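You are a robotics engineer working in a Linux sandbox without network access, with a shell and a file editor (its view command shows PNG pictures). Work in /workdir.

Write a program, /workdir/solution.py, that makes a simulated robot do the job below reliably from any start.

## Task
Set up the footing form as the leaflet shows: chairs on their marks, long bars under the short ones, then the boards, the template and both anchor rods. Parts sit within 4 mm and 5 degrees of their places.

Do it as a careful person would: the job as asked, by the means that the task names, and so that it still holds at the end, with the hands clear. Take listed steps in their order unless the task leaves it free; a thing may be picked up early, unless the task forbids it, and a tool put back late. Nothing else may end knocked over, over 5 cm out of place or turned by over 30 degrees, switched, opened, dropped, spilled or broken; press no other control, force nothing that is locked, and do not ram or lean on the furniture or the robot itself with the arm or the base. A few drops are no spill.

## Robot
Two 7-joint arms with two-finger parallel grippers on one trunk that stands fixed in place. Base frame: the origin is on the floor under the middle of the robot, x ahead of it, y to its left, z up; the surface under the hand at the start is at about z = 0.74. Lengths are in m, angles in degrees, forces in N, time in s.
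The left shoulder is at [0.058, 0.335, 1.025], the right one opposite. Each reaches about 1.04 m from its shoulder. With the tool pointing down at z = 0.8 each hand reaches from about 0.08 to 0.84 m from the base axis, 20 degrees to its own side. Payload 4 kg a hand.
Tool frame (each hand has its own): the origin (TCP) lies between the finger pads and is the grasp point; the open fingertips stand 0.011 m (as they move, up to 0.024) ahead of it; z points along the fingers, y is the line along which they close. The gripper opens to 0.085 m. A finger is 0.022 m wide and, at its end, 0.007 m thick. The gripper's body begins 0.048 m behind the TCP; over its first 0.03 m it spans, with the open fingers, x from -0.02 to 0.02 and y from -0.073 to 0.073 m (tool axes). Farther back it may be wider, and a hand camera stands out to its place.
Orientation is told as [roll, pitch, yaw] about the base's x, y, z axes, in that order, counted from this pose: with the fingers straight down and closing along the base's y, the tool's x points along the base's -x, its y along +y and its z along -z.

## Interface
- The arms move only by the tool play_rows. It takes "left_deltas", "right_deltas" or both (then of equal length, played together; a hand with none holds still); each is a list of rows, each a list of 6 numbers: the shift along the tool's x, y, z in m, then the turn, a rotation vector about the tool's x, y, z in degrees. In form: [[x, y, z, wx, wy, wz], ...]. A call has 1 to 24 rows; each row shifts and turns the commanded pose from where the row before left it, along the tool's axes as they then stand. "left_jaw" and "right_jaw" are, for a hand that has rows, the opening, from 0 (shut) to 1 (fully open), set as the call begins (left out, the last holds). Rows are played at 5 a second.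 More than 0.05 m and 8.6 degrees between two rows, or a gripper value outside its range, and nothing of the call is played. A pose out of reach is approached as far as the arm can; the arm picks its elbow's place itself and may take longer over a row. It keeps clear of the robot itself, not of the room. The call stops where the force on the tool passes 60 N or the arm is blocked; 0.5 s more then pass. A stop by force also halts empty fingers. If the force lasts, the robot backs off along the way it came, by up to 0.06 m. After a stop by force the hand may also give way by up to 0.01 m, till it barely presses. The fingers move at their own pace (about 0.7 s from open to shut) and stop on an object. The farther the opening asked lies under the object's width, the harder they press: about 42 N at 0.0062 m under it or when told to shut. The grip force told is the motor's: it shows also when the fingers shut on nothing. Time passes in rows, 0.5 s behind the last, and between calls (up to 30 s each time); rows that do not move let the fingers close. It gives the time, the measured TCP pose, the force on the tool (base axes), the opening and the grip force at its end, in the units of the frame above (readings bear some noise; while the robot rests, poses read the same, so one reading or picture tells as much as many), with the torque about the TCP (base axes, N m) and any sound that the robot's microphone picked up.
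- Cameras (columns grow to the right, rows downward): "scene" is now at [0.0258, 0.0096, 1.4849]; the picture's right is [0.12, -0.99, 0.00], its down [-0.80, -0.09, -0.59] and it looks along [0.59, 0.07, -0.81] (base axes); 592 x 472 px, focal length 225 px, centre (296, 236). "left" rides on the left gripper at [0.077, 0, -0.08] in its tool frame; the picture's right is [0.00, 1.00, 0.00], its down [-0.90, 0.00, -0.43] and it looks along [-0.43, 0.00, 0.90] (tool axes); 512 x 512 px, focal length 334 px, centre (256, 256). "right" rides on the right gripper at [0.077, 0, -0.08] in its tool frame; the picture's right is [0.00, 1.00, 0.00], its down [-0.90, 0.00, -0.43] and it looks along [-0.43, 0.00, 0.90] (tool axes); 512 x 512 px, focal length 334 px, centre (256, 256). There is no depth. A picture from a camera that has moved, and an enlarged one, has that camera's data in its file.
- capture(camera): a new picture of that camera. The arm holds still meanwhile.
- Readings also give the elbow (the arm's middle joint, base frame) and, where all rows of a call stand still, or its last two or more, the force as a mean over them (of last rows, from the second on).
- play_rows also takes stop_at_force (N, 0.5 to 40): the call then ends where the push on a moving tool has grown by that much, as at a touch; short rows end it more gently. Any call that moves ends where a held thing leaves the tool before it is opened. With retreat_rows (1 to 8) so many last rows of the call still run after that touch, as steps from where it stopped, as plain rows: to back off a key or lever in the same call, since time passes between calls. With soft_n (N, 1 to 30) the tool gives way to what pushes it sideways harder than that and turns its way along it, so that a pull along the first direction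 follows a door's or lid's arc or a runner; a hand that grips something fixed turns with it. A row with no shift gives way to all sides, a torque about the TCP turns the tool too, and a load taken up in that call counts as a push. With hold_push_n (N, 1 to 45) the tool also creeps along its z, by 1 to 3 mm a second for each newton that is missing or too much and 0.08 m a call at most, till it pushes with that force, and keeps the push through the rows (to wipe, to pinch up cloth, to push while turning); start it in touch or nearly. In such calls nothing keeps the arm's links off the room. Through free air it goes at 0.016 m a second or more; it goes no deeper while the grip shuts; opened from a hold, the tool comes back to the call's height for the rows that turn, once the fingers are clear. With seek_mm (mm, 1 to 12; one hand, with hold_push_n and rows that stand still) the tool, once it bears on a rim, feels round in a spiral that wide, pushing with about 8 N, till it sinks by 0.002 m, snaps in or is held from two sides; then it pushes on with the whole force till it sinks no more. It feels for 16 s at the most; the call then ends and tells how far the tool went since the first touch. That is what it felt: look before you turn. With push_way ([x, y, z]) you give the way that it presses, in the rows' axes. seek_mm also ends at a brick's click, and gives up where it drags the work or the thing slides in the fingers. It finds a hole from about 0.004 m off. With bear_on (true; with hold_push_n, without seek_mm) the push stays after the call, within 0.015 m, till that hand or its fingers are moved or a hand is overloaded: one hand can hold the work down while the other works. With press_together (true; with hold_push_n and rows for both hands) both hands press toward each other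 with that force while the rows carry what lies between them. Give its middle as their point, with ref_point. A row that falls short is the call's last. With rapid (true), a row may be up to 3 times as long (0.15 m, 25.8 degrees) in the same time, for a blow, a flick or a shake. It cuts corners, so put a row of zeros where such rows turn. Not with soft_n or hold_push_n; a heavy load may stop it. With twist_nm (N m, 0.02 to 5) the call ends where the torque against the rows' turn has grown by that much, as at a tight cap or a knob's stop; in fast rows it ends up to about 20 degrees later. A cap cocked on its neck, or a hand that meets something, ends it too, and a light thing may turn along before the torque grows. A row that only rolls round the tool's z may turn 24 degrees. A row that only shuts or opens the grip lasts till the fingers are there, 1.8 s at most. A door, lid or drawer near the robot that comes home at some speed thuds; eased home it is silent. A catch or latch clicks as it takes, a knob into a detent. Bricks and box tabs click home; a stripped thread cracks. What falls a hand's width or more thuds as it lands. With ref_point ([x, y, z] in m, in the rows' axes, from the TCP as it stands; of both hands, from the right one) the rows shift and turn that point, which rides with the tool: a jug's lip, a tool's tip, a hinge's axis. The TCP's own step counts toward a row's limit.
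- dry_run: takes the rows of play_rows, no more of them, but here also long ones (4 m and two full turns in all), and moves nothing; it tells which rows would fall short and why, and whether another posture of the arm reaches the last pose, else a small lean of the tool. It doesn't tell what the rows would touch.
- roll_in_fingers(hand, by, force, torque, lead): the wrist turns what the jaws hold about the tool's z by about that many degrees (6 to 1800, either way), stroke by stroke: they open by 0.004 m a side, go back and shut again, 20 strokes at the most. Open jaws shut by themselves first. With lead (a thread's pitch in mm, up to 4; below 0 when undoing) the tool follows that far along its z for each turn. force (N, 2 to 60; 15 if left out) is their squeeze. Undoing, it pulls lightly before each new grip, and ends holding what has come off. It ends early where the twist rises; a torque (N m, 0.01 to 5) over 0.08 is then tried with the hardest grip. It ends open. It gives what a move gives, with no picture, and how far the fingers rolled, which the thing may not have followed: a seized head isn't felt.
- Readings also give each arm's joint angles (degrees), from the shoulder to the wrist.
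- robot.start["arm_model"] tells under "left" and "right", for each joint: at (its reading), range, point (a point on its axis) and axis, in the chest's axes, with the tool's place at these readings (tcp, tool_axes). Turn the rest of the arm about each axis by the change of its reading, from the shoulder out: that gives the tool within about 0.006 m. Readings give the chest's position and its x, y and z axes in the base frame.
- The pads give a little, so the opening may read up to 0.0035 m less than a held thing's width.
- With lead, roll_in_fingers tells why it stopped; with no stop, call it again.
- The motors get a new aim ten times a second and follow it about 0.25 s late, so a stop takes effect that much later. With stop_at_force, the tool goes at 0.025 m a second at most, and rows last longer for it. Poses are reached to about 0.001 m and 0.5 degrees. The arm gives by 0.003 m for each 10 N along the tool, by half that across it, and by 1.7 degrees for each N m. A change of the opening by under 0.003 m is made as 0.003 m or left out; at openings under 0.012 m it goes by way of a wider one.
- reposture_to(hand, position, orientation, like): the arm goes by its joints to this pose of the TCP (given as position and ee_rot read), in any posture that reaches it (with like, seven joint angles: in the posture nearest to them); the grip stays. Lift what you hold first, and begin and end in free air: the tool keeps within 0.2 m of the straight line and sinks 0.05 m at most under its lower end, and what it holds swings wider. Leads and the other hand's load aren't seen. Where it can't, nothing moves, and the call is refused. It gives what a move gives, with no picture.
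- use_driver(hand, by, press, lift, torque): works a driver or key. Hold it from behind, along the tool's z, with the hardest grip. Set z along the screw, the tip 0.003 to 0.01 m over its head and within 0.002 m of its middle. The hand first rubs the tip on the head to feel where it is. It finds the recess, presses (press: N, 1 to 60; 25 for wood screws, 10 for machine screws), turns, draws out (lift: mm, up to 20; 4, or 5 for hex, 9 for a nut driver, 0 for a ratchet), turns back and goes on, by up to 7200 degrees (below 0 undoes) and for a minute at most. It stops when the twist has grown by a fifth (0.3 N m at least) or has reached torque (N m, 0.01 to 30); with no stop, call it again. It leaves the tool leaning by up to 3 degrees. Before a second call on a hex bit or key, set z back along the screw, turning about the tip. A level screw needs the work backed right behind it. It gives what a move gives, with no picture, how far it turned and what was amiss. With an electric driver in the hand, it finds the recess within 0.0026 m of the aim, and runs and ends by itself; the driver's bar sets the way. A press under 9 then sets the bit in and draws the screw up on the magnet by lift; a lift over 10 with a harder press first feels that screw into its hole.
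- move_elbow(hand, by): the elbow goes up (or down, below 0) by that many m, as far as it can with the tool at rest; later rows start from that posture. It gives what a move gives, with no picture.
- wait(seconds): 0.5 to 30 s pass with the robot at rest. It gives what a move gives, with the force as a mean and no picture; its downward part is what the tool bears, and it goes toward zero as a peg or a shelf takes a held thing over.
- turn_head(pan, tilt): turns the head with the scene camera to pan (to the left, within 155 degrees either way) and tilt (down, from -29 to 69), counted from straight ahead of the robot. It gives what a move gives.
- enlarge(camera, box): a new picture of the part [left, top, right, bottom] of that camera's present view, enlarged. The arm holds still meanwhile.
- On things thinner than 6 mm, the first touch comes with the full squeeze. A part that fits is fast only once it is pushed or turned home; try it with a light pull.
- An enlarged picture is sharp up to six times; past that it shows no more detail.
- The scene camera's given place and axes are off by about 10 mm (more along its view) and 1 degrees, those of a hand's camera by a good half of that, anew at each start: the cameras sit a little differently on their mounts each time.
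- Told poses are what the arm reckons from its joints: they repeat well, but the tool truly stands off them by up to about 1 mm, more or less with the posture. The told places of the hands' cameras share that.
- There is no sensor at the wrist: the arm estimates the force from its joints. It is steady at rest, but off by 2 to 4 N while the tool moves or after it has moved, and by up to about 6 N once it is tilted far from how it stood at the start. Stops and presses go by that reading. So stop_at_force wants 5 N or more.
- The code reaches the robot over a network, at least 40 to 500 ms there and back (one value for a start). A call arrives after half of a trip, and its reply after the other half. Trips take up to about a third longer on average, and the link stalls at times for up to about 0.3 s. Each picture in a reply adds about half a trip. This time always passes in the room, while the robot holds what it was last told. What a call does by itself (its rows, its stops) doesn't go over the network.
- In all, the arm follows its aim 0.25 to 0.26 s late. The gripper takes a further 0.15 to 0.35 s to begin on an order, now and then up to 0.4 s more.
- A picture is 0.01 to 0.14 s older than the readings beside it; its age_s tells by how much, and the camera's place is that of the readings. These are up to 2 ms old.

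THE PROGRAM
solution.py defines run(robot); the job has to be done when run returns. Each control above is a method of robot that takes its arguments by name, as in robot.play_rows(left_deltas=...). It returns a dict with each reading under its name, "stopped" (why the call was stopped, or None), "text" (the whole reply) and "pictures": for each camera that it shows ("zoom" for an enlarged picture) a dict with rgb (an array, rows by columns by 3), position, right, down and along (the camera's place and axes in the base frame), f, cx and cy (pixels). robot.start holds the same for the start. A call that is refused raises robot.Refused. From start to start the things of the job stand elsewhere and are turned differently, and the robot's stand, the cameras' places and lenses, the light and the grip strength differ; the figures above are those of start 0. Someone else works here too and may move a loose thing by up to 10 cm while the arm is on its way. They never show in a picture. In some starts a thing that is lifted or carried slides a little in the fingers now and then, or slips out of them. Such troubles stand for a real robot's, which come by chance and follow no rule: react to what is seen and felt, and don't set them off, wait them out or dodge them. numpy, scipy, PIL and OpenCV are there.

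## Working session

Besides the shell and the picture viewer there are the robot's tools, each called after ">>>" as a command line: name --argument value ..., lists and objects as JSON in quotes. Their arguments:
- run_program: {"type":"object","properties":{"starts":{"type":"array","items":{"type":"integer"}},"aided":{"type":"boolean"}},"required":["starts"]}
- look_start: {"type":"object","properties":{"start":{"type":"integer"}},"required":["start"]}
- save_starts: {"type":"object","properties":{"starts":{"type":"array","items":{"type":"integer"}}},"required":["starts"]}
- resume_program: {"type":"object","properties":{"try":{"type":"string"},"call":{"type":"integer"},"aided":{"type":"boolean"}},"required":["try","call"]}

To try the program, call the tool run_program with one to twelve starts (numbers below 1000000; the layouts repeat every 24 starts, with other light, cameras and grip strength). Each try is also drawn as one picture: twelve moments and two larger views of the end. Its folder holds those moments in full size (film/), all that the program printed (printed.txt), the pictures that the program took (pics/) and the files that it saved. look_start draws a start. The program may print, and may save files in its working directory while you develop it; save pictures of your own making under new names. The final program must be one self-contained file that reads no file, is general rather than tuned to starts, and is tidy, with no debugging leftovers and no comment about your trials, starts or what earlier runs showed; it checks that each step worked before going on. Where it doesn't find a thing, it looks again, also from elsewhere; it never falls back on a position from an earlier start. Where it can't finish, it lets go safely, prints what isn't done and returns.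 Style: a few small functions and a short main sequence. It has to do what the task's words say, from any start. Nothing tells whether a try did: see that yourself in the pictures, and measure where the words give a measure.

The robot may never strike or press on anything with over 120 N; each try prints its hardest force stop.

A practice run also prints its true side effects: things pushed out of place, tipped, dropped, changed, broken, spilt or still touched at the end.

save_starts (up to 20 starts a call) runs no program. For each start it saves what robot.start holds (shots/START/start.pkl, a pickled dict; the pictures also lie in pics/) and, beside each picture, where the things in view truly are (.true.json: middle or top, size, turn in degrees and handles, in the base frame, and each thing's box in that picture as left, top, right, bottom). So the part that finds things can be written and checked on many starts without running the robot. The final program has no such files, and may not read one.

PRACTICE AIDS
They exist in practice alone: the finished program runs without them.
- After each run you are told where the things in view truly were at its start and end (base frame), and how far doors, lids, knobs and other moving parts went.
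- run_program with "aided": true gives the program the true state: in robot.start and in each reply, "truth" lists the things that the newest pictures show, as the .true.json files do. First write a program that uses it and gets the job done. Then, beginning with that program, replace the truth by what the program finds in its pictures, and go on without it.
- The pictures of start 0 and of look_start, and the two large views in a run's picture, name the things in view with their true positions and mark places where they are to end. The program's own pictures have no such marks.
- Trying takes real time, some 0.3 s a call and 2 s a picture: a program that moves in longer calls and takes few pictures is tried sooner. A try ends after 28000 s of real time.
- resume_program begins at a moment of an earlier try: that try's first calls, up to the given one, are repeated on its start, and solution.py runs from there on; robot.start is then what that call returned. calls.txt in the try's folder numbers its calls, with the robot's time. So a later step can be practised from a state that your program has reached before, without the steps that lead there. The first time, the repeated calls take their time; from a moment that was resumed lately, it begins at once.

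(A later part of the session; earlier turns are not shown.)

```bash
cd /workdir; cat src/g_work.py
```

```text
# ---------------------------------------------------------------- moving a part

FIRM_IN_HAND = (0.0007, 0.0005, 0.0007, 0.005, 0.005, 0.005)
SLID_IN_HAND = (0.006, 0.001, 0.006, 0.015, 0.1, 0.015)
SLIDES = [frame((x, 0, z), (0, turn, 0)) for x, z, turn
          in sorted(product((0, -0.012, 0.012), (0, 0.01), (0, -0.2, 0.2)), key=np.count_nonzero)]
SHIFTS = [np.eye(4)] + [frame(shift * way) for shift in (0.01, -0.01, 0.022, -0.022) for way in np.eye(3)[:2]]
SQUEEZE = {"chair": 0.004}
PECKS = ((0, 0), (0, 0), (0.002, 0), (-0.002, 0), (0, 0.002), (0, -0.002))


def nearest_likeness(part, pose):
    return max(likenesses(part.kind, pose), key=lambda same: same[:3, 0] @ part.pose[:3, 0])


def misfit(part, pose):
    """How far the part's middle is from where the pose would have it, and by what angle it is turned."""
    same = part.moved(nearest_likeness(part, pose))
    axes = (part.pose[:3, 0], same.pose[:3, 0])
    angle = np.arcsin(min(norm(np.cross(*axes)), 1)) if part.kind in ROUND else gap(part.pose, same.pose)[1]
    return norm(part.middle - same.middle), angle


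def apart(a, b):
    return b.distance(apply(a.pose, a.shape.core)).min()


def choose_plan(cell, part, goals, arms):
    """The best plan that the arm says it can follow."""
    for plan in plans(cell, arms, part, goals, cell.things(but=part), 5):
        tools = [plan.arm.drawn_in(raised(stance.tool, lift))
                 for stance in (plan.pick, plan.place) for lift in (0.1, 0, 0.1)]
        cell.make_way(plan.arm)
        if plan.arm.can_follow(tools):
            return plan
        cell.failed[plan.arm, id(plan.grip)] += 1
    raise Setback(f"there is no way to move the {part.kind}")


def hover(cell, arm, tool, least, floor=TABLE):
    """The pose over the tool's, by the least height or more, in which the hand is well clear."""
    poses = [arm.drawn_in(raised(tool, height)) for height in np.arange(least, 0.25, 0.01)]
    return next((pose for pose in poses if cell.room(arm, pose, floor) > 0.022), poses[-1])


def recheck(thing, fit, needed):
    """Takes on a good fit. A thing that is needed has to show; the others must not be clearly gone.

    A thing that two fresh surveys have found in its place after all is left to them.
    """
    if fit.confirmed:
        thing.adopt(fit)
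    elif (needed or fit.refuted) and thing.doubts < 2:
        thing.doubts += 1
        raise Setback(f"the {thing.kind} is not where it should be")


def look_closely(cell, arm, target, needed=True):
    """Measures the loose things at and around the target that the hand's camera looks down on."""
    views, held = [cell.hand_view(arm)], [arm.carried] if arm.load else []
    for thing in cell.things():
        others, steep = cell.things(but=thing) + held, unit(views[0].eye - thing.middle)[2] > 0.55
        if thing is target:
            fit = settle(thing, views, others, cell.base) if thing in cell.placed() else best_near(thing, views, others)
            recheck(thing, fit, needed and not thing.fallen)
            thing.pose = fit.pose if needed and fit.confirmed else thing.pose
        elif steep and (thing in cell.loose() or thing.kind in HOLDERS) and apart(target, thing) < 0.12:
            recheck(thing, settle(thing, views, others), False)


def check_grip(arm):
    if not arm.holding:
        raise Setback(f"the fingers do not hold the {arm.load.kind}")


@contextmanager
def on_trial(cell, plan):
    """Counts the plan's grip as one that has failed, unless all goes well."""
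    cell.failed[plan.arm, id(plan.grip)] += 1
    yield
    cell.failed[plan.arm, id(plan.grip)] -= 1


def approach(cell, part, goals):
    """Looks at the part from over all things and from close by; gives the plan that fits what was seen."""
    for arm in cell.arms:
        if arm.wound:
            cell.park(arm)
    plan = choose_plan(cell, part, goals, cell.arms)
    for height, floor, needed in ((0.06, SKYLINE - 0.015, True), (0.03, TABLE, False)):
        with on_trial(cell, plan):
            cell.travel(plan.arm, hover(cell, plan.arm, backed_off(plan.pick.tool, plan.grip), height, floor))
            look_closely(cell, plan.arm, part, needed)
        plan = choose_plan(cell, part, goals, [plan.arm])
    return plan


def pick_up(cell, part, plan):
    arm, tool = plan.arm, plan.pick.tool
    arm.set_jaws(plan.pick.opening)
    entry = backed_off(tool, plan.grip)
    over = hover(cell, arm, entry, 0.03)
    cell.travel(arm, over)
    if not arm.move(entry, tool, step=0.005, stop_at_force=8) and gap(arm.pose, tool)[0] > 0.003:
        arm.move(backed_off(arm.pose, plan.grip), over, step=0.015)
        raise Setback(f"the fingers met something on the way to the {part.kind}")
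    arm.set_jaws(plan.grip.width - SQUEEZE.get(part.kind, 0.008))
    cell.forget(part)
    arm.load = part.moved(inv(arm.pose) @ plan.pick.part)
    arm.grasp, arm.plan = arm.load.pose, plan
    if not arm.holding:
        let_go(cell, arm, plan.pick.opening)
        raise Setback(f"the fingers did not close on the {part.kind}")
    lifted = hover(cell, arm, arm.pose, 0.03)
    if not (arm.move(raised(arm.pose, 0.012), step=0.004) and arm.move(lifted, step=0.02)):
        raise Setback(f"the {part.kind} did not come up")


def views_of(cell, arm, part):
    around = part.middle + 0.08 * np.vstack([np.eye(3), -np.eye(3)])
    return [cell.hand_view(arm), cell.scene_view(np.vstack([part.corners, around]))]


def remeasure(part, views, others, anchors, pivot, tight, wide, jumps):
    """The part fitted close to where it is thought to be, unless a place further off fits clearly better."""
    best = near = refine(part, views, others, tight, anchors, pivot, (0.003, 0.0015))
    for jump in jumps:
        if best.share > (0.8 if jump is jumps[0] else 0.7):
            break
        guess = part.moved(pivot @ jump @ inv(pivot) @ part.pose)
        fit = refine(guess, views, others, wide, anchors, pivot, (0.008, 0.004, 0.0015))
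        if fit.share > max(best.share, near.share + 0.1):
            best = fit
    return best


def track(cell, arm):
    """Measures where the part in the fingers is among the things around it."""
    check_grip(arm)
    part = arm.load.moved(arm.pose @ arm.grasp)
    anchors = [thing for thing in [cell.base, *cell.placed()] if apart(part, thing) < 0.12]
    views, pivot = views_of(cell, arm, part), arm.pose @ frame((0, 0, 0.015))
    fit = remeasure(part, views, cell.things(), anchors, pivot, FIRM_IN_HAND, SLID_IN_HAND, SLIDES)
    if fit.share < 0.5:
        raise Setback(f"the {part.kind} does not show in the fingers")
    arm.load.pose = inv(arm.pose) @ fit.pose
    if part.stray(fit) > 0.003:
        arm.grasp = arm.load.pose


def holding_pose(arm, pose):
    """The tool's pose that brings the load to that pose. A round load need not roll; a board leans if it has to."""
    if arm.load.kind in ROUND:
        turn = inv(pose) @ arm.carried.pose
        pose = pose @ frame(turn=(np.arctan2(turn[2, 1] - turn[1, 2], turn[1, 1] + turn[2, 2]), 0, 0))
    tools = np.array([leaning for leaning, _ in leanings(arm.load.kind, pose)]) @ inv(arm.load.pose)
    return tools[np.maximum(norm(arm.span(tools), axis=1), REACH).argmin()]


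def tool_for(arm, pose):
    return arm.drawn_in(holding_pose(arm, pose))


def free_height(cell, kind, pose):
    """How far over its goal a part is clear of everything, also when it is a little off."""
    skin = apply(pose, SHAPES[kind].skin)
    return next(height for height in np.arange(0.01, 0.3, 0.002)
                if all(clearance(skin + (x, y, height), 0, cell.things(), 0.005) > 0.004
                       for x, y in product(both(0.004), repeat=2)))


def line_up(cell, arm, goal, height):
    """Brings the load that high over the goal by looking and correcting, till a look changes little."""
    for _ in range(4):
        before = arm.carried
        track(cell, arm)
        change = before.stray(arm.carried)
        if norm(arm.span(holding_pose(arm, goal))) > REACH + 0.003:
            raise Setback(f"the {arm.load.kind} sits so in the fingers that its place is out of reach")
        if not arm.move(tool_for(arm, raised(goal, height)), step=0.01):
            raise Setback("the hand was stopped while lining up")
        if change < 0.002:
            return


def height_over(arm, goal):
    """How far the higher end of the load is over the goal."""
    ends = np.outer(arm.load.shape.bounds[:, 0], (1, 0, 0))
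    return (apply(arm.carried.pose, ends) - apply(goal, ends))[:, 2].max()


def sink(arm, goal, height, force=8):
    """Lowers the load to that height over the goal, or till it bears with that force."""
    now = height_over(arm, goal)
    heights = np.linspace(now, height, int(np.ceil(abs(now - height) / 0.012)) + 1)
    arm.move(*[tool_for(arm, raised(goal, h)) for h in heights], step=0.003, stop_at_force=force)
    check_grip(arm)


def slide_home(cell, arm, goal):
    """Starts a long board in the notches and loosens the fingers; tells whether it slid down out of them.

    Held fast, it would catch at one end and turn in the fingers unfelt.
    """
    sink(arm, goal, NOTCH_DEPTH - 0.006)
    arm.set_jaws(THICK + 0.004)
    cell.robot.wait(seconds=1)
    arm.set_jaws(THICK - 0.008)
    if arm.holding:
        track(cell, arm)
    return not arm.holding


def lower(cell, arm, goal, entry):
    """Lowers the load to its goal; tells whether it came to bear there and not before.

    A short board keeps off its cleat on the way. A load that has slid in the fingers goes on till it is felt to bear.
    """
    kind = arm.load.kind
    if kind == "long board":
        return slide_home(cell, arm, goal)
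    if kind == "short board":
        sink(arm, frame(0.002 * unit(np.r_[cell.base.at[:2] - goal[:2, 3], 0])) @ goal, 0.005)
    slid, leeway = arm.load.stray(arm.load.moved(inv(arm.plan.grip.tool))), 0.018 if kind == "chair" else 0.005
    sink(arm, goal, -slid if slid > 0.007 else -0.0015)
    if 0.003 < height_over(arm, goal) < max(entry - 0.004, leeway):
        sink(arm, goal, -0.0015, 15)
    return height_over(arm, goal) < leeway


def insert(cell, plan, slot):
    """Carries the load to the slot and lets go of it once it sits; if it catches, tries a little beside."""
    arm, planned = plan.arm, Thing(slot.kind, plan.place.part)
    goal = nearest_likeness(planned, slot.goal())
    height = free_height(cell, slot.kind, goal)
    cell.travel(arm, hover(cell, arm, planned.pose @ inv(arm.load.pose), height + 0.01))
    for peck in PECKS:
        beside = frame(apply(flat(0, 0, 0, heading_and_lean(arm.pose)[0]), (*peck, 0)))
        goal = beside @ nearest_likeness(planned, slot.goal())
        line_up(cell, arm, goal, height)
        if lower(cell, arm, goal, height - 0.005):
            return let_go(cell, arm, plan.place.opening)
        level = tool_for(arm, raised(goal, arm.carried.at[2] - goal[2, 3]))
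        arm.move(level, tool_for(arm, raised(goal, height)), step=0.005)
        check_seats(cell, slot.supports, views_of(cell, arm, arm.carried), [arm.carried], SHIFTS[:1])
    raise Setback(f"the {slot.kind} does not go down")


def lay_down(cell, arm, place):
    """Carries the load to a free place and lets go of it once it bears."""
    tool, expected = place.part @ inv(arm.load.pose), arm.load.moved(place.part)
    cell.travel(arm, hover(cell, arm, tool, 0.03))
    look_closely(cell, arm, expected)
    arm.move(raised(tool, -0.0005), step=0.004, stop_at_force=7)
    part = let_go(cell, arm, place.opening)
    part.pose = expected.pose if place is arm.plan.pick else lying_flat(expected).pose
    return part


def let_go(cell, arm, opening):
    """Opens the fingers and lifts them clear; gives the part as it was left."""
    part, arm.load = arm.carried, None
    arm.set_jaws(opening)
    cell.parts.append(part)
    entry = backed_off(arm.pose, arm.plan.grip)
    arm.move(entry, hover(cell, arm, entry, 0.05), step=0.01 if arm.plan.grip.run_in else 0.015)
    arm.set_jaws(FULL_OPEN)
    return part


def check_seats(cell, slots, views, held=(), jumps=()):
    """Measures the parts that have been placed in these slots."""
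    for slot in [slot for slot in slots if slot.part]:
        others, pivot = [*cell.things(but=slot.part), *held], frame(slot.part.middle)
        recheck(slot.part, remeasure(slot.part, views, others, [cell.base], pivot, SEATED, UNSEATED, jumps), False)
        if not slot.holds(slot.part):
            raise Setback(f"the {slot.kind} seems to have been pushed from its place")


def inspect(cell, arm, part, expected):
    """Measures a part that has just been set down, and checks the form around it."""
    cell.go_look(arm, part.middle, 0.26)
    part.pose = expected
    views, others = views_of(cell, arm, part), cell.things(but=part)
    cell.check_base(views)
    recheck(part, remeasure(part, views, others, [cell.base], frame(part.middle), SEATED, UNSEATED, SHIFTS), True)
    check_seats(cell, cell.slots, views)


# ---------------------------------------------------------------- the form

class Slot:
    """A place in the form, with the slots that it rests on and the part that fills it."""

    def __init__(self, kind, pose, tolerance, supports=()):
        self.kind, self.pose, self.tolerance, self.supports = kind, pose, tolerance, supports
        self.part, self.visits, self.tries, self.misses = None, 0, 0, 0

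    def holds(self, part, distance=0.004, angle=5 * DEG):
        return part.kind == self.kind and all(np.less(misfit(part, self.pose), (distance, angle)))

    def goal(self):
        """The pose, moved part of the way along with the parts that it rests on."""
        if not self.supports:
            return self.pose
        back = inv(self.pose)
        along = np.array([apply(back, support.pose[:3, 3])[0] for support in self.supports])
        shifts = []
        for x, support in zip(along, self.supports):
            moved = support.part.pose @ inv(nearest_likeness(support.part, support.pose))
            shifts.append(apply(back @ moved @ self.pose, (x, 0, 0)) - (x, 0, 0))
        yaw = (shifts[1][1] - shifts[0][1]) / (along[1] - along[0]) if len(shifts) > 1 else 0
        shift = self.pose[:3, :3] @ (np.mean(shifts, 0) * (not self.kind.endswith("bar"), 1, 1))
        return frame((*0.75 * shift[:2], 0)) @ self.pose @ flat(0, 0, 0, 0.75 * yaw)


def form_slots(base):
    """The places of all parts in the leaflet's order; of like parts the farthest comes first."""
    def slots(kind, tolerance, poses, under=()):
        made = [Slot(kind, base @ pose, tolerance) for pose in poses]
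        for slot in made:
            slot.supports = [other for other in under if crosses(slot, other)]
        return sorted(made, key=lambda slot: -slot.pose[0, 3])

    def crosses(*pair):
        a, b = (Thing(slot.kind, inv(base) @ slot.pose).corners[:, :2] for slot in pair)
        return (a.min(0) < b.max(0)).all() and (b.min(0) < a.max(0)).all()

    across, upright = np.pi / 2, (0, -np.pi / 2, 0)
    chairs = slots("chair", 0.0022, [flat(x, y, 0) for x in both(MARK_X) for y in both(MARK_Y)])
    long_bars = slots("long bar", 0.0028, [flat(0, y, SEAT + BAR / 2) for y in both(MARK_Y)], chairs)
    short_bars = slots("short bar", 0.0028, [flat(x, 0, SEAT + 1.5 * BAR, across) for x in both(MARK_X)], chairs)
    short_boards = slots("short board", 0.002, [flat(x, 0, 0, across) for x in both(WALL_X)])
    long_boards = slots("long board", 0.0035, [flat(0, y, 0) for y in both(WALL_Y)], short_boards)
    template = slots("template", 0.003, [flat(0, 0, HIGH)], short_boards)
    rods = slots("rod", 0.0035, [frame((x, 0, HIGH + THICK), upright) for x in both(ROD_HOLE)], template)
    return chairs + long_bars + short_bars + short_boards + long_boards + template + rods


def goals_of(cell, kind):
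    return [way for slot in cell.slots if slot.kind == kind for way in ways_to_place(kind, slot.pose)]


def move_part(cell, part, goals, put):
    """Takes the part and puts it down that way."""
    plan = approach(cell, part, goals)
    with on_trial(cell, plan):
        pick_up(cell, part, plan)
        return plan.arm, put(plan)


def covering(cell, part):
    """The parts that lie over the part, the highest first. A standing rod passes through the template."""
    if part.kind == "rod" and part.pose[2, 0] > 0.7:
        return []
    way = np.vstack([apply(raised(part.pose, height), part.shape.core) for height in np.arange(0.004, 0.13, 0.004)])
    over = [other for other in cell.parts if other is not part and other.distance(way, 0.001).min() < 0]
    return sorted(over, key=lambda other: -other.middle[2])


def astray(cell, part):
    """Whether a loose part has fallen over or lies on the casting board."""
    return part.fallen or cell.base.spans(apply(part.pose, part.shape.core)).any()


def set_aside(cell, part, later=(), waiting=()):
    """Sets the part where it is easy to take, or else first a part that keeps the hand from it.

    One that has fallen over is stood up, or else laid where that can be done.
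    """
    waiting = (*waiting, part)
    for other in covering(cell, part):
        if other not in waiting:
            return set_aside(cell, other, later, waiting)
    stages, around = [goals_of(cell, part.kind)], [*cell.things(but=part), *later]
    for rest in rests(part):
        stages.append(stages[-1] and spare_places(cell, part, rest, stages[-1], around, waiting))
    neighbours = sorted((other for other in cell.parts if other not in waiting and apart(part, other) < 0.12),
                        key=lambda other: apart(part, other) + 0.03 * (other in cell.placed()))
    for count, places in product(range(len(neighbours) + 1), filter(None, stages[1:])):
        others = [other for other in cell.things(but=part) if other not in neighbours[:count]]
        if cost_of(cell, part, places, others) < np.inf:
            if count:
                return set_aside(cell, neighbours[count - 1], later, waiting)
            return move_part(cell, part, places, lambda plan: lay_down(cell, plan.arm, plan.place))
    raise Setback(f"there is no way to move the {part.kind}")


def in_the_way(cell, slot, part):
    """What has to be moved before the part goes into the slot, and the things to come that it has to keep clear of."""
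    kinds = [other.kind for other in cell.slots]
    for other in cell.loose():
        if other is not part and astray(cell, other):
            return other, []
    if part is None and slot.misses < 2:
        return None
    for other in cell.slots[::-1]:
        if other.part and kinds.index(other.kind) > kinds.index(slot.kind):
            return other.part, []
    if part and slot.kind == "short board" and slot.visits <= 4:
        walls = [Thing(other.kind, other.pose) for other in cell.slots if other.kind != "rod" and not other.part]
        for rod in cell.loose():
            if rod.kind == "rod" and cost_of(cell, rod, goals_of(cell, "rod"), cell.things(but=rod) + walls) > 14:
                return rod, walls
    return None


def choose_part(cell, slot, goals):
    """The part that lies at the slot already, or astray, or else is easiest to bring; and the cost of that."""
    parts = [part for part in cell.loose() if part.kind == slot.kind]
    near = [part for part in parts if apart(part, Thing(slot.kind, slot.pose)) < 0.01]
    costs = {part: np.inf if part.fallen or covering(cell, part) else cost_of(cell, part, goals, cell.things(but=part))
             for part in near or [part for part in parts if astray(cell, part)] or parts}
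    return min(costs.items(), key=lambda choice: choice[1], default=(None, np.inf))


def fill(cell, slot):
    """Puts a part in the slot and checks that it sits there, or makes way for that."""
    slot.visits += 1
    if slot.visits % 12 == 0:
        raise Setback(f"the {slot.kind} does not come to sit")
    goal = slot.goal()
    goals = ways_to_place(slot.kind, goal)
    part, cost = choose_part(cell, slot, goals)
    hindrance = in_the_way(cell, slot, part)
    if not (part or hindrance):
        slot.misses += 1
        raise Setback(f"no {slot.kind} is to be seen")
    if hindrance or cost == np.inf:
        set_aside(cell, *hindrance or [part])
        return
    arm, part = move_part(cell, part, goals, lambda plan: insert(cell, plan, slot))
    inspect(cell, arm, part, goal)
    if slot.holds(part, min(slot.tolerance + 0.0005 * slot.tries, 0.0037), 4 * DEG):
        slot.part = part
    slot.tries += 1


# ---------------------------------------------------------------- the job

MOST_SETBACKS = 30


def put_away(cell, arm):
    """Sets the load down in a free place, or where it came from, or else straight down."""
    part, grip, others = arm.carried, arm.plan.grip, cell.things()
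    places = spare_places(cell, part, PATTERNS[part.kind].rest, goals_of(cell, part.kind), others)
    spare = [best_stance(grip, places, strains(arm, grip, places), others, part.moved)] if places else []
    for place in [*spare, arm.plan.pick]:
        with suppress(Setback):
            if place.cost < np.inf and arm.squeezing:
                return lay_down(cell, arm, place)
    if arm.squeezing:
        arm.move(arm.drawn_in(raised(arm.pose, TABLE - arm.carried.corners[:, 2].min())), step=0.005, stop_at_force=7)
        let_go(cell, arm, arm.opening + 0.012)


def empty_hand(cell, arm):
    if arm.load and arm.squeezing:
        put_away(cell, arm)
    if arm.load:
        arm.load = None
        arm.set_jaws(arm.plan.pick.opening)
    cell.park(arm)
    arm.set_jaws(FULL_OPEN)


def look_round(cell):
    """Finds out how things stand."""
    if not cell.base:
        cell.calibrate()
        cell.slots = form_slots(cell.base.pose)
    views = cell.overview()
    try:
        cell.check_base(views)
    except Setback:
        cell.base = None
        raise
    cell.take_stock(views)
    if cell.setbacks < 2 and any(map(cell.missing, PARTS)):
        raise Setback("not all parts are to be seen")


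def build(cell):
    while not all(slot.part for slot in cell.slots):
        fill(cell, next(slot for slot in cell.slots if not slot.part))


def clear_hands(cell):
    for arm in sorted(cell.arms, key=lambda arm: arm.load is None):
        try:
            empty_hand(cell, arm)
        except (Setback, cell.robot.Refused) as setback:
            print(f"The {arm.name} hand is not parked:", setback)


def report(cell):
    done = Counter(part.kind for part in cell.placed())
    undone = [f"{count - done[kind]} x {kind}" for kind, count in PARTS.items() if done[kind] < count]
    print("Not in place: " + ", ".join(undone) if undone else "The form is set up.")


def run(robot):
    cell = Cell(robot)
    while len(cell.placed()) < sum(PARTS.values()) and cell.setbacks < MOST_SETBACKS:
        try:
            look_round(cell)
            build(cell)
        except (Setback, robot.Refused) as setback:
            print("Looking again:", setback)
            cell.setbacks += 1
        clear_hands(cell)
    report(cell)
```

```bash
cd /workdir; cat src/d_find.py
```

```text
# ---------------------------------------------------------------- finding things

WORKSPACE = (0.34, 1.06, -0.9, 0.9)
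GRID = 0.002


def area_around(point, half):
    return point[0] - half, point[0] + half, point[1] - half, point[1] + half


def level_grid(area, z, step):
    x, y = np.meshgrid(np.arange(area[0], area[1], step), np.arange(area[2], area[3], step))
    return np.stack([x, y, np.full_like(x, z)], -1)


def bench_colours(view):
    """Log colours of the picture where the bench top would be."""
    points = level_grid((0.45, 0.95, -0.65, 0.7), TABLE, 0.008).reshape(-1, 3)
    points = points[view.sees(points)]
    return np.log(lookup(view.rgb, view.project(points)[None])[0] + 4) if len(points) else np.full((1, 3), 5.0)


def bench_tint(views):
    """The colour cast of a camera, from the greyest part of what it sees."""
    colours = np.vstack([bench_colours(view) for view in views])
    tints = colours - colours.mean(1, keepdims=True)
    tint = np.zeros(3)
    for _ in range(3):
        away = norm(tints - tint, axis=1)
        tint = np.median(tints[away <= np.percentile(away, 40)], 0)
    return tint


def cue(view, name):
    """How well each pixel fits a material, from 0 to 1."""
    if not view.cues:
        colours = np.log(cv2.GaussianBlur(np.float32(view.rgb), (0, 0), 0.8) + 4) - view.tint
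        bench = bench_colours(view) - view.tint
        greyness = bench.std(1)
        light = colours.mean(2) - np.median(bench[greyness <= max(np.percentile(greyness, 15), 0.03)])
        red, yellow = colours[..., 0] - colours[..., 1], colours[..., 1] - colours[..., 2]
        blue = -red - yellow
        blue_around = (cv2.medianBlur(np.uint8(128 + 250 * blue * (abs(blue) < 0.08)), 51) - 127.5) / 250
        cues = {
            "orange": ramp(red, 0.28, 0.42) * ramp(yellow, 0.12, 0.22) * ramp(colours[..., 0], 3.9, 4.3),
            "yellow": ramp(yellow - abs(red), 0.2, 0.35),
            "rust": ramp(red, 0.07, 0.15) * ramp(-red, -0.55, -0.42) * ramp(red - yellow, -0.02, 0.05),
            "pale": ramp(light, 0.08, 0.24) * ramp(-yellow, -0.5, -0.35),
            "steel": ramp(blue - blue_around, 0.015, 0.06),
        }
        cues["orange"] = np.maximum(cues["orange"], view.glare)
        cues["dark rust"] = cues["rust"] * ramp(-light, 0.1, 0.35)
        cues["wood"] = np.maximum(cues["pale"], ramp(yellow, 0.16, 0.24) * ramp(light, -0.4, -0.1))
        cues["timber"] = np.maximum(cues["pale"], ramp(yellow - red, -0.1, -0.05) * ramp(yellow, 0.13, 0.18))
        rust_light = cv2.blur(cues["rust"] * light, (61, 61)) / (cv2.blur(cues["rust"], (61, 61)) + 0.01)
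        cues["darker rust"] = cv2.morphologyEx(cues["rust"] * ramp(rust_light - light, 0.03, 0.2), cv2.MORPH_CLOSE,
                                               cv2.getStructuringElement(cv2.MORPH_ELLIPSE, (9, 9)))
        cues["paper"] = cues["pale"] * ramp(blue, -0.03, 0.02)
        cues["bench"] = ramp(-np.hypot(red, yellow), -0.1, -0.06) * ramp(light, -0.9, -0.6)
        view.cues = {key: np.uint8(255 * value + 0.5) for key, value in cues.items()}
    return view.cues[name] / np.float32(255)


def plan_view(views, material, points, others=()):
    """How well the views agree that the points of a level grid are of that material."""
    image, seen = np.zeros((2, *points.shape[:2]), np.float32)
    for view in views:
        pixels = view.project(points)
        free = lookup(view.free(others, points[0, 0, 2] + 0.002), pixels)
        image += free * lookup(cue(view, material), pixels)
        seen += free
    return image / np.maximum(seen, 1)


def find_bench(views):
    """The area of the bench top, as far back as the arms reach."""
    points = level_grid(WORKSPACE, TABLE, 0.004)
    grey = cv2.morphologyEx(np.uint8(plan_view(views, "bench", points) > 0.5), cv2.MORPH_OPEN, np.ones((5, 5)))
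    rows = np.nonzero(grey.mean(1) > 0.4)[0]
    if len(rows) < 50:
        raise Setback("the bench top does not show")
    columns = np.nonzero(grey[rows].mean(0) > 0.4)[0]
    return points[0, columns[0], 0], WORKSPACE[1], points[rows[0], 0, 1], points[rows[-1], 0, 1]


class Pattern:
    """How a thing at rest looks from above: patches of one material at one height over its support.

    The patches are (x, y) ranges about the thing's place; rest is its pose in that place.
    None of the material shows in a rim around the patches, nor in the hollow between them.
    """

    def __init__(self, material, height, patches, least, step=3, rim=0.009, hollow=(0, 0), rest=np.eye(4)):
        self.material, self.height, self.patches = material, height, patches
        self.least, self.step, self.rim, self.hollow, self.rest = least, step, rim, hollow, rest

    def kernel(self, yaw, side):
        """The patches less their rim: all of it, or on one side alone."""
        half = int((max(np.hypot(max(map(abs, x)), max(map(abs, y))) for x, y in self.patches) + self.rim) / GRID) + 2
        mask = np.zeros((2 * half + 1,) * 2, np.uint8)
        for x, y in self.patches:
            corners = apply(flat(0, 0, 0, yaw), [(x[i], y[j], 0) for i, j in ((0, 0), (0, 1), (1, 1), (1, 0))])
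            cv2.fillConvexPoly(mask, np.int32((corners[:, :2] / GRID + half) * 16), 1, shift=4)
        away = cv2.distanceTransform(1 - mask, cv2.DIST_L2, 3) * GRID
        local = apply(flat(0, 0, 0, -yaw), level_grid((-half, half + 1) * 2, 0, 1) * GRID)
        rim = (away > 0.003) & (away < self.rim) & (side * local[..., 1] >= 0)
        rim = rim * np.where(abs(local[..., 0]) > max(max(x) for x, _ in self.patches), 4, 1)
        hollow = (abs(local[..., :2]) < self.hollow).all(2)
        return np.float32(mask / mask.sum() - rim / max(rim.sum(), 1) - hollow / max(hollow.sum(), 1))

    def places(self, views, others, area, support, most=12):
        """The best matches in a plan view made of all the views, as level poses on the support."""
        points = level_grid(area, support + self.height, GRID)
        image = plan_view(views, self.material, points, others)
        rows, columns = np.nonzero(image > 0.4)
        if len(rows) < 20:
            return []
        crop = np.s_[max(rows.min() - 20, 0):rows.max() + 20, max(columns.min() - 20, 0):columns.max() + 20]
        image, points = image[crop], points[crop]
        best, yaws = np.zeros_like(image), np.zeros_like(image)
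        for yaw in np.arange(0, 180, self.step) * DEG:
            score = np.min([cv2.filter2D(image, -1, self.kernel(yaw, side), borderType=cv2.BORDER_CONSTANT)
                            for side in (both(1) if self.material == "steel" else [0])], 0)
            yaws[score > best] = yaw
            best = np.maximum(best, score)
        found = []
        while len(found) < most and best.max() > self.least:
            at = np.unravel_index(best.argmax(), best.shape)
            found.append(flat(*points[at][:2], support, yaws[at]))
            local = abs(apply(inv(found[-1]), points))
            best[(local[..., 0] < max(1.8 * self.patches[0][0][1], 0.025)) & (local[..., 1] < 0.02)] = 0
        return found


ROD_LYING = frame((0.022, 0, WASHER), (0, -np.arcsin((WASHER - 0.006) / (ROD_BELOW - 0.002)), 0))
CHAIR_LYING = frame((-0.025, 0, 0.02), (0, 96.5 * DEG, 0))
BOARD_LYING = frame((0, HIGH / 2, THICK / 2), (np.pi / 2, 0, 0))
BAR_LYING = frame((0, 0, BAR / 2))
CLEATS = [((sign * 0.147, sign * 0.166), both(0.07)) for sign in (1, -1)] + \
         [(both(0.08), (sign * 0.1215, sign * 0.1405)) for sign in (1, -1)]
BEAMS = [(both(0.085), (sign * 0.048, sign * 0.067)) for sign in (1, -1)] + \
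        [((sign * 0.069, sign * 0.083), both(0.048)) for sign in (1, -1)]


def strip(length, width):
    return [(both(length / 2), both(width / 2))]


PATTERNS = {
    "casting board": Pattern("wood", PLATE + 0.012, CLEATS, 0.2, 2, 0.012, (0.135, 0.11)),
    "rod block": Pattern("pale", 0.04, strip(0.13, 0.058), 0.5, 5),
    "bar rest": Pattern("pale", 0.018, BEAMS, 0.25),
    "short board": Pattern("pale", HIGH, strip(0.28, 0.017), 0.35, 2),
    "long board": Pattern("pale", HIGH, strip(0.33, 0.017), 0.35, 2),
    "template": Pattern("yellow", THICK, strip(0.316, 0.036), 0.3),
    "long bar": Pattern("dark rust", 0.008, strip(0.21, 0.01), 0.35, rest=BAR_LYING),
    "short bar": Pattern("dark rust", 0.008, strip(0.16, 0.01), 0.35, rest=BAR_LYING),
    "rod": Pattern("steel", 0.013, strip(0.113, 0.01), 0.15, 5, rest=ROD_LYING),
    "chair": Pattern("orange", 0.022, strip(0.03, 0.03), 0.33, 180, 0.035),
}
FALLEN = {"short board": BOARD_LYING, "long board": BOARD_LYING, "chair": CHAIR_LYING}
TUMBLED_CUES = {"pale": ("timber", "timber"), "dark rust": ("dark rust", "darker rust")}
CREDIBLE = {"orange": (0.6, 0.7), "yellow": (0.6, 0.6), "dark rust": (0.6, 0.6), "steel": (0.72, 0.15), "pale": (0.63, 0)}
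RESTING = (0.008, 0.008, 1e-4, 1e-4, 1e-4, 0.08)
SEATED = (0.0015, 0.0015, 1e-4, 1e-3, 1e-3, 0.02)
UNSEATED = (0.005, 0.005, 0.004, 0.04, 0.04, 0.06)
LEANING = {
    "long bar": (0.008, 0.008, 0.003, 1e-4, 0.02, 0.06), "short bar": (0.008, 0.008, 0.003, 1e-4, 0.03, 0.06),
    "rod": (0.008, 0.006, 0.002, 1e-4, 0.06, 0.08), "chair": (0.005, 0.005, 0.001, 0.01, 0.01, 0.15),
    "template": (0.008, 0.008, 0.003, 0.03, 0.02, 0.06),
}


def rests(thing):
    """The pose in which the thing is to stand and, if it has fallen over, the one in which it lies."""
    standing = PATTERNS[thing.kind].rest
    return [standing, FALLEN[thing.kind]] if thing.fallen and thing.kind in FALLEN else [standing]


def heading_of(thing):
    return yaw_of(thing.pose @ inv(rests(thing)[-1]))


def lying_flat(thing, others=()):
    """The thing if it lay flat where it is: on the bench, on the casting board, or a bar in the bar rest."""
    support = TABLE
    for other in others:
        x, y, _ = abs(apply(inv(other.pose), thing.middle))
        support += GROOVE * (other.kind == "bar rest" and thing.kind.endswith("bar") and x < 0.07 and y < 0.05)
        support += PLATE * (other.kind == "casting board" and other.spans(thing.middle))
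    level = thing.moved(flat(0, 0, support, heading_of(thing)) @ rests(thing)[-1])
    return level.moved(frame((thing.middle - level.middle) * (1, 1, 0)) @ level.pose)


def best_views(thing, views, others):
    core = apply(thing.pose, thing.shape.core)
    worths = {view: view.sees(core, others).mean() * view.focal / norm(view.eye - thing.at) for view in views}
    return sorted((view for view in views if worths[view] > 0), key=worths.get)[-4:]


def settle(thing, views, others, base=None):
    """A thing at rest, fitted to the few views that show it best; one in the form is measured against the base."""
    best = best_views(thing, views, others)
    if not best:
        return thing.moved(thing.pose)
    if base:
        return refine(thing, best, others, SEATED, [base], frame(thing.middle), (0.004, 0.0015))
    if thing.fallen and len(best) > 1:
        return loosely_fitted(thing, best, others)
    sigma, pivot = LEANING.get(thing.kind), flat(*thing.middle, heading_of(thing))
    if sigma is None or len(best) == 1:
        return refine(thing, best, others, RESTING, pivot=pivot)
    free = refine(thing, best, others, sigma, pivot=pivot)
    level = lying_flat(free, others)
    rise = free.middle[2] - level.middle[2]
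    if rise > 0.004:
        return free
    level = refine(level, best, others, RESTING, pivot=frame(level.middle))
    return free if rise > -0.001 and free.share > level.share + 0.08 else level


def cover(kind, poses, views, others, body=None):
    """For each pose, how much of the thing's body falls on its material in the views."""
    body = SHAPES[kind].core if body is None else body
    points = np.stack([apply(pose, body) for pose in poses])
    total, count = np.zeros(len(poses)), 1e-9
    for view in views:
        clear = view.sees(points[len(poses) // 2], others)
        if clear.any():
            total += lookup(cue(view, PATTERNS[kind].material), view.project(points[:, clear])).sum(1)
            count += clear.sum()
    return total / count


def guesses(kind, place, views, others):
    """The poses that a thing may have at a place; for a chair, the one near it that covers the most orange."""
    if kind != "chair":
        return [place @ flat(0, 0, 0, turn) @ PATTERNS[kind].rest for turn in (0, np.pi)[:1 + (kind == "rod")]]
    for reach, yaws in ((0.016, np.arange(0, 90, 10) * DEG), (0.004, np.linspace(-9, 9, 5) * DEG)):
        steps = np.linspace(-reach, reach, 7)
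        tries = [place @ flat(x, y, 0, yaw) for x, y, yaw in product(steps, steps, yaws)]
        place = tries[cover(kind, tries, views, others).argmax()]
    return [place]


def clashes(thing, others, share=0.15):
    """Whether the thing takes up the same room as one of the others; it may rest on the casting board."""
    return any(np.mean(one.distance(apply(two.pose, two.shape.core), 0.002) < least) > share
               for other in others for one, two in ((thing, other), (other, thing))
               for least in [-0.002 if other.kind == "casting board" else 0.001])


def credible(thing, views, others):
    """Whether a fit is good enough for a new find. The casting board's dark grain looks much like a bar."""
    material = PATTERNS[thing.kind].material
    share, covered = CREDIBLE[material]
    if material == "dark rust" and any(other.kind == "casting board" and other.spans(thing.middle) for other in others):
        share = max(share, 0.4 + 1.85 / max(thing.count, 1) ** 0.3)
    return thing.share > share and thing.count > 90 and cover(thing.kind, [thing.pose], views, others)[0] >= covered


def merit(thing, views, others):
    """Ranks rival fits. A bar that goes on beyond one of its ends is another bar."""
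    beyond = np.outer(thing.shape.bounds[1, 0] + np.array([0.008, 0.016, 0.024]), (1, 0, 0))
    overhang = max(cover(thing.kind, [thing.pose], views, others, sign * beyond)[0] for sign in (-1, 1))
    return (thing.share - 0.4 - 0.25 * overhang * ("bar" in thing.kind)) * thing.count ** 0.3


def best_near(thing, views, others):
    """A long thing also fits fairly well when shifted along itself or onto a shadow, so its place is searched for."""
    best, step = settle(thing, views, others), thing.shape.size[0] / 20
    jumps = [flat(count * step, 0, 0) for count in (-1, 1, -2, 2, -3, 3, -4, 4)]
    for jump in jumps + [flat(0, y, 0, y / step / 10) for y in both(0.005)]:
        if 0.4 < best.share < 0.8 and thing.kind in ("short board", "long board", "template", "rod"):
            fit = settle(thing.moved(best.pose @ jump), views, others)
            best = fit if fit.share > best.share + 0.03 else best
    return best


def evidence(view, kind, others, bench, base):
    """How each pixel speaks for (1) or against (-1) an unknown thing of that kind; 0 where it cannot tell."""
    material, level = PATTERNS[kind].material, TABLE + PLATE + 0.002
    on_bench, on_plate = (2 * cue(view, name) - 1 for name in TUMBLED_CUES.get(material, [material] * 2))
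    values = np.where(view.free([base], TABLE), on_bench, on_plate)
    alike = [other for other in others if other.kind not in PARTS or PATTERNS[other.kind].material == material]
    values = np.where(view.free(others, level), values, np.maximum(values, 0) * view.free(alike, level))
    rays = np.dstack([*(np.indices(values.shape)[::-1] - view.centre[:, None, None]), np.full(values.shape, view.focal)])
    rays = rays @ view.pose[:3, :3].T
    ground = view.eye[:2] + rays[..., :2] * (TABLE - view.eye[2]) / np.minimum(rays[..., 2:], -1)
    return np.float32(values * ((ground > bench[::2]) & (ground < np.add(bench[1::2], (0.1, 0)))).all(2))


def climb(kind, seeds, images, base):
    """The thing in the pose whose outline takes in the most evidence, out of many tried through the seed points."""
    chance, count = np.random.default_rng(0), 2000
    middle, size, boxes = SHAPES[kind].middle, SHAPES[kind].size, np.array(SHAPES[kind].boxes)
    volumes = np.ptp(boxes, axis=1).prod(1)
    body = chance.uniform(*chance.choice(boxes, 1000, p=volumes / volumes.sum()).transpose(1, 0, 2)) - middle
    turns = Rotation.from_euler("xyz", chance.uniform(-1, 1, (count, 3)) * (np.pi, 0.3, np.pi))
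    places = chance.choice(seeds, count) - turns.apply(chance.choice(body, count))
    for step, kept in zip(np.geomspace(0.012, 0.001, 24), np.geomspace(200, 4, 24).astype(int)):
        axes = turns.inv().as_matrix()
        points = body[:np.clip(10000 // kept, 60, len(body))] @ axes + places[:, None]
        scores = -200 * np.maximum(TABLE + PLATE * base.spans(points) - 0.001 - points[..., 2], 0).max(1)
        for view, image in images:
            outline = 1 if kind == "chair" else abs(axes @ unit(view.eye - places)[..., None])[..., 0] @ (size.min() / size)
            scores += outline * lookup(image, view.project(points)).mean(1)
        scores = scores.reshape(count, -1)
        best = (np.arange(count) * scores.shape[1] + scores.argmax(1))[np.argsort(-scores.max(1))[:kept]].repeat(8)
        steps = chance.normal(0, step, (2, len(best), 3)) * (np.arange(len(best)) % 8 > 0)[:, None]
        steps *= chance.integers(0, 2, steps.shape)
        places, count = places[best] + turns[best].apply(steps[0]), kept
        turns = turns[best] * Rotation.from_rotvec(2 * steps[1] / np.sqrt(size @ size - size ** 2))
    return Thing(kind, frame(places[0], turns[0].as_rotvec()) @ frame(-middle))


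def upright(thing):
    """A round thing, or a template, has the same look in poses of which this is the plainest."""
    rolls = np.arange(0, 360, 1 if thing.kind in ROUND else 180 if thing.kind == "template" else 360)
    middle = frame(thing.shape.middle)
    thing.pose = max((thing.pose @ middle @ frame(turn=(roll * DEG, 0, 0)) @ inv(middle) for roll in rolls),
                     key=lambda pose: pose[2, 2])
    return thing


def tumbled(kind, count, views, others, bench, base):
    """Fits of things that may lie any way up, where their material is unaccounted for; the best come first."""
    images = [(view, evidence(view, kind, others, bench, base)) for view in views]
    grid = np.vstack([level_grid(bench, TABLE + z, 0.004) for z in (0.006, 0.018, 0.03, 0.045, 0.06, 0.08, 0.1, 0.12)])
    values = np.array([lookup(image, view.project(grid)) for view, image in images])
    scores = values.sum(0) / ((values != 0).sum(0) + 1.5)
    seeds, fits = grid[scores > max(0.45 * scores.max(), 0.05)], []
    seeds = seeds[np.min([other.distance(seeds, 0.003) for other in others], 0) > 0.002]
    for _ in range(7 + count):
        if len(seeds) < 8 or sum(fit.share > 0.82 and fit.count > 150 for fit in fits) >= count:
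            break
        guess = climb(kind, seeds, [pair for pair in images if pair[0].shows(pair[0].project(seeds)).any()], base)
        seeds, middle = seeds[guess.distance(seeds, 0.03) > 0.02], frame(guess.shape.middle)
        flips = [guess.moved(guess.pose @ middle @ frame(turn=(0, flip, 0)) @ inv(middle)) for flip in (0, np.pi)]
        fit = max((loosely_fitted(upright(flip), views, others) for flip in flips), key=lambda fit: fit.share)
        fits += [fit] * (not clashes(fit, others))
    return sorted(fits, key=lambda fit: -merit(fit, views, others))


def loosely_fitted(thing, views, others):
    """The thing fitted to the views that show it best, free in all six ways."""
    best, sizes = best_views(thing, views, others), thing.shape.size
    turns = 0.01 / np.sqrt(sizes @ sizes - sizes ** 2) * (0.001 if thing.kind in ROUND else 1, 1, 1)
    pivot = thing.pose @ frame(thing.shape.middle)
    return refine(thing, best, others, (0.008, 0.005, 0.005, *turns), (), pivot, (0.008, 0.004, 0.002)) if best else thing


def detect(wanted, views, others, bench, fits=()):
    """The likeliest things that stand or lie on the bench or are among the fits, as many as the list of kinds names."""
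    found, area = list(fits), np.add(bench, (-0.02, 0, -0.02, 0.02))
    for kind in sorted(set(wanted)):
        for support in (TABLE, TABLE + GROOVE)[:1 + (kind in ("long bar", "short bar"))]:
            for place in PATTERNS[kind].places(views, others, area, support):
                near = [view for view in views if view.shows(view.project(place[:3, 3]), -60)]
                things = [Thing(kind, pose) for pose in guesses(kind, place, near, others)]
                found += [best_near(thing, near, others) for thing in things if not clashes(thing, others, 0.35)]
    kept = []
    for thing in sorted(found, key=lambda fit: -merit(fit, views, others)):
        known = [*kept, *others]
        if sum(other.kind == thing.kind for other in kept) < wanted.count(thing.kind) and not clashes(thing, known):
            thing = best_near(thing, views, known)
            kept += [thing] * int(credible(thing, views, known))
    return kept


def detect_in_form(kind, pose, views, others, base):
    """The part that sits in that pose or is caught over it at one end or both, in a list that is empty without it."""
    length = SHAPES[kind].size[0]
    caught = [raised(pose, height * (1 - abs(end) / 2)) @ frame(turn=(0, end * height / (0.8 * length), 0))
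              for height, end in product((0.015, NOTCH_DEPTH), (-1, 0, 1)) if height < length / 5]
    views = best_views(Thing(kind, pose), views, others)
    fits = [refine(guess, views, others, UNSEATED, [base], frame(guess.middle), (0.008, 0.004, 0.0015))
            for guess in (Thing(kind, start) for start in [pose, *caught]) if views]
    return sorted((fit for fit in fits if credible(fit, views, others)), key=lambda fit: -fit.share)[:1]


def find_leaflet(view):
    """From the lower edge of the largest sheet of paper at the back of the bench."""
    points = level_grid((0.8, 1.2, -0.5, 0.6), TABLE, 0.004)
    pixels = view.project(points)
    paper = np.uint8(lookup(cue(view, "paper"), pixels) * view.shows(pixels) > 0.5)
    count, labels, stats, _ = cv2.connectedComponentsWithStats(cv2.morphologyEx(paper, cv2.MORPH_OPEN, np.ones((3, 3))))
    if count < 2 or stats[1:, 4].max() < 800:
        return []
    sheet = labels == 1 + stats[1:, 4].argmax()
    rows = np.nonzero(sheet.any(1))[0]
    edge = points[rows, sheet[rows].argmax(1), :2]
    slope = np.median((edge[20:, 0] - edge[:-20, 0]) / (edge[20:, 1] - edge[:-20, 1]))
    offset = np.median(edge[:, 0] - slope * edge[:, 1])
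    span = edge[abs(edge[:, 0] - slope * edge[:, 1] - offset) < 0.008, 1]
    middle = (span.min() + span.max()) / 2
    return [Thing("leaflet", flat(offset + slope * middle, middle, TABLE, -np.arctan(slope)))]


# ---------------------------------------------------------------- calibration

def sight_casting_board(view, area):
    """The casting board as one view shows it, free in all six ways, in a list that is empty without it."""
    for place in PATTERNS["casting board"].places([view], [], area, TABLE, most=4):
        board = Thing("casting board", raised(place, PLATE))
        board = refine(board, [view], [], (0.01, 0.01, 0.02, 0.03, 0.03, 0.03), widths=(0.018, 0.01, 0.005, 0.002))
        if board.share > 0.6 and board.count > 200:
            return [board]
    return []


def sight_fingertips(pictures):
    """Where the camera sits on the hand, judged by the open fingertips alone, and that sighting.

    They are all that is dark in every picture. The first fit is kept from bright edges by a cap on the brightness.
    """
    tips, brightest = Thing("fingertips", np.eye(4)), np.max([picture["rgb"] for picture in pictures], 0)
    for cap, widths in ((100, (0.013, 0.006, 0.003)), (255, (0.002, 0.001))):
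        view = View({**pictures[0], "rgb": np.minimum(brightest, cap)}, CAMERA)
        tips = refine(tips, [view], [], [0.008] * 3 + [1e-4] * 3, widths=widths)
    view.pose = inv(tips.pose) @ CAMERA
    return view, tips.moved(np.eye(4))


def solve_mount(sightings, fingertips):
    """How a hand camera sits on its hand, and where that arm has the casting board.

    Each sighting is a view, taken to be from the fingertips' mount, and the thing as it showed there.
    """
    first = sightings[0][1]
    level = flat(*first.at[:2], TABLE + PLATE, yaw_of(first.pose))
    sigma = np.array([0.01] * 3 + [0.02] * 3 + [0.03, 0.03, 0.001, 0.003, 0.003, 0.03])

    def misses(values):
        parts = [values / sigma]
        for view, thing in [*sightings, fingertips]:
            points = thing.shape.edges[::len(thing.shape.edges) // 12, :3]
            modelled = np.eye(4)
            if thing.kind == "casting board":
                modelled = level @ nudge(values[6:]) @ flat(0, 0, 0, np.pi * (thing.pose[:3, 0] @ level[:3, 0] < 0))
            pixels = view.pixels(apply(inv(view.pose @ nudge(values)) @ modelled, points))
            parts.append((pixels - view.project(apply(thing.pose, points))).ravel() / 1.5)
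        return np.concatenate(parts)

    values = least_squares(misses, np.zeros(12), x_scale=sigma, loss="soft_l1").x
    return fingertips[0].pose @ nudge(values), level @ nudge(values[6:])
```

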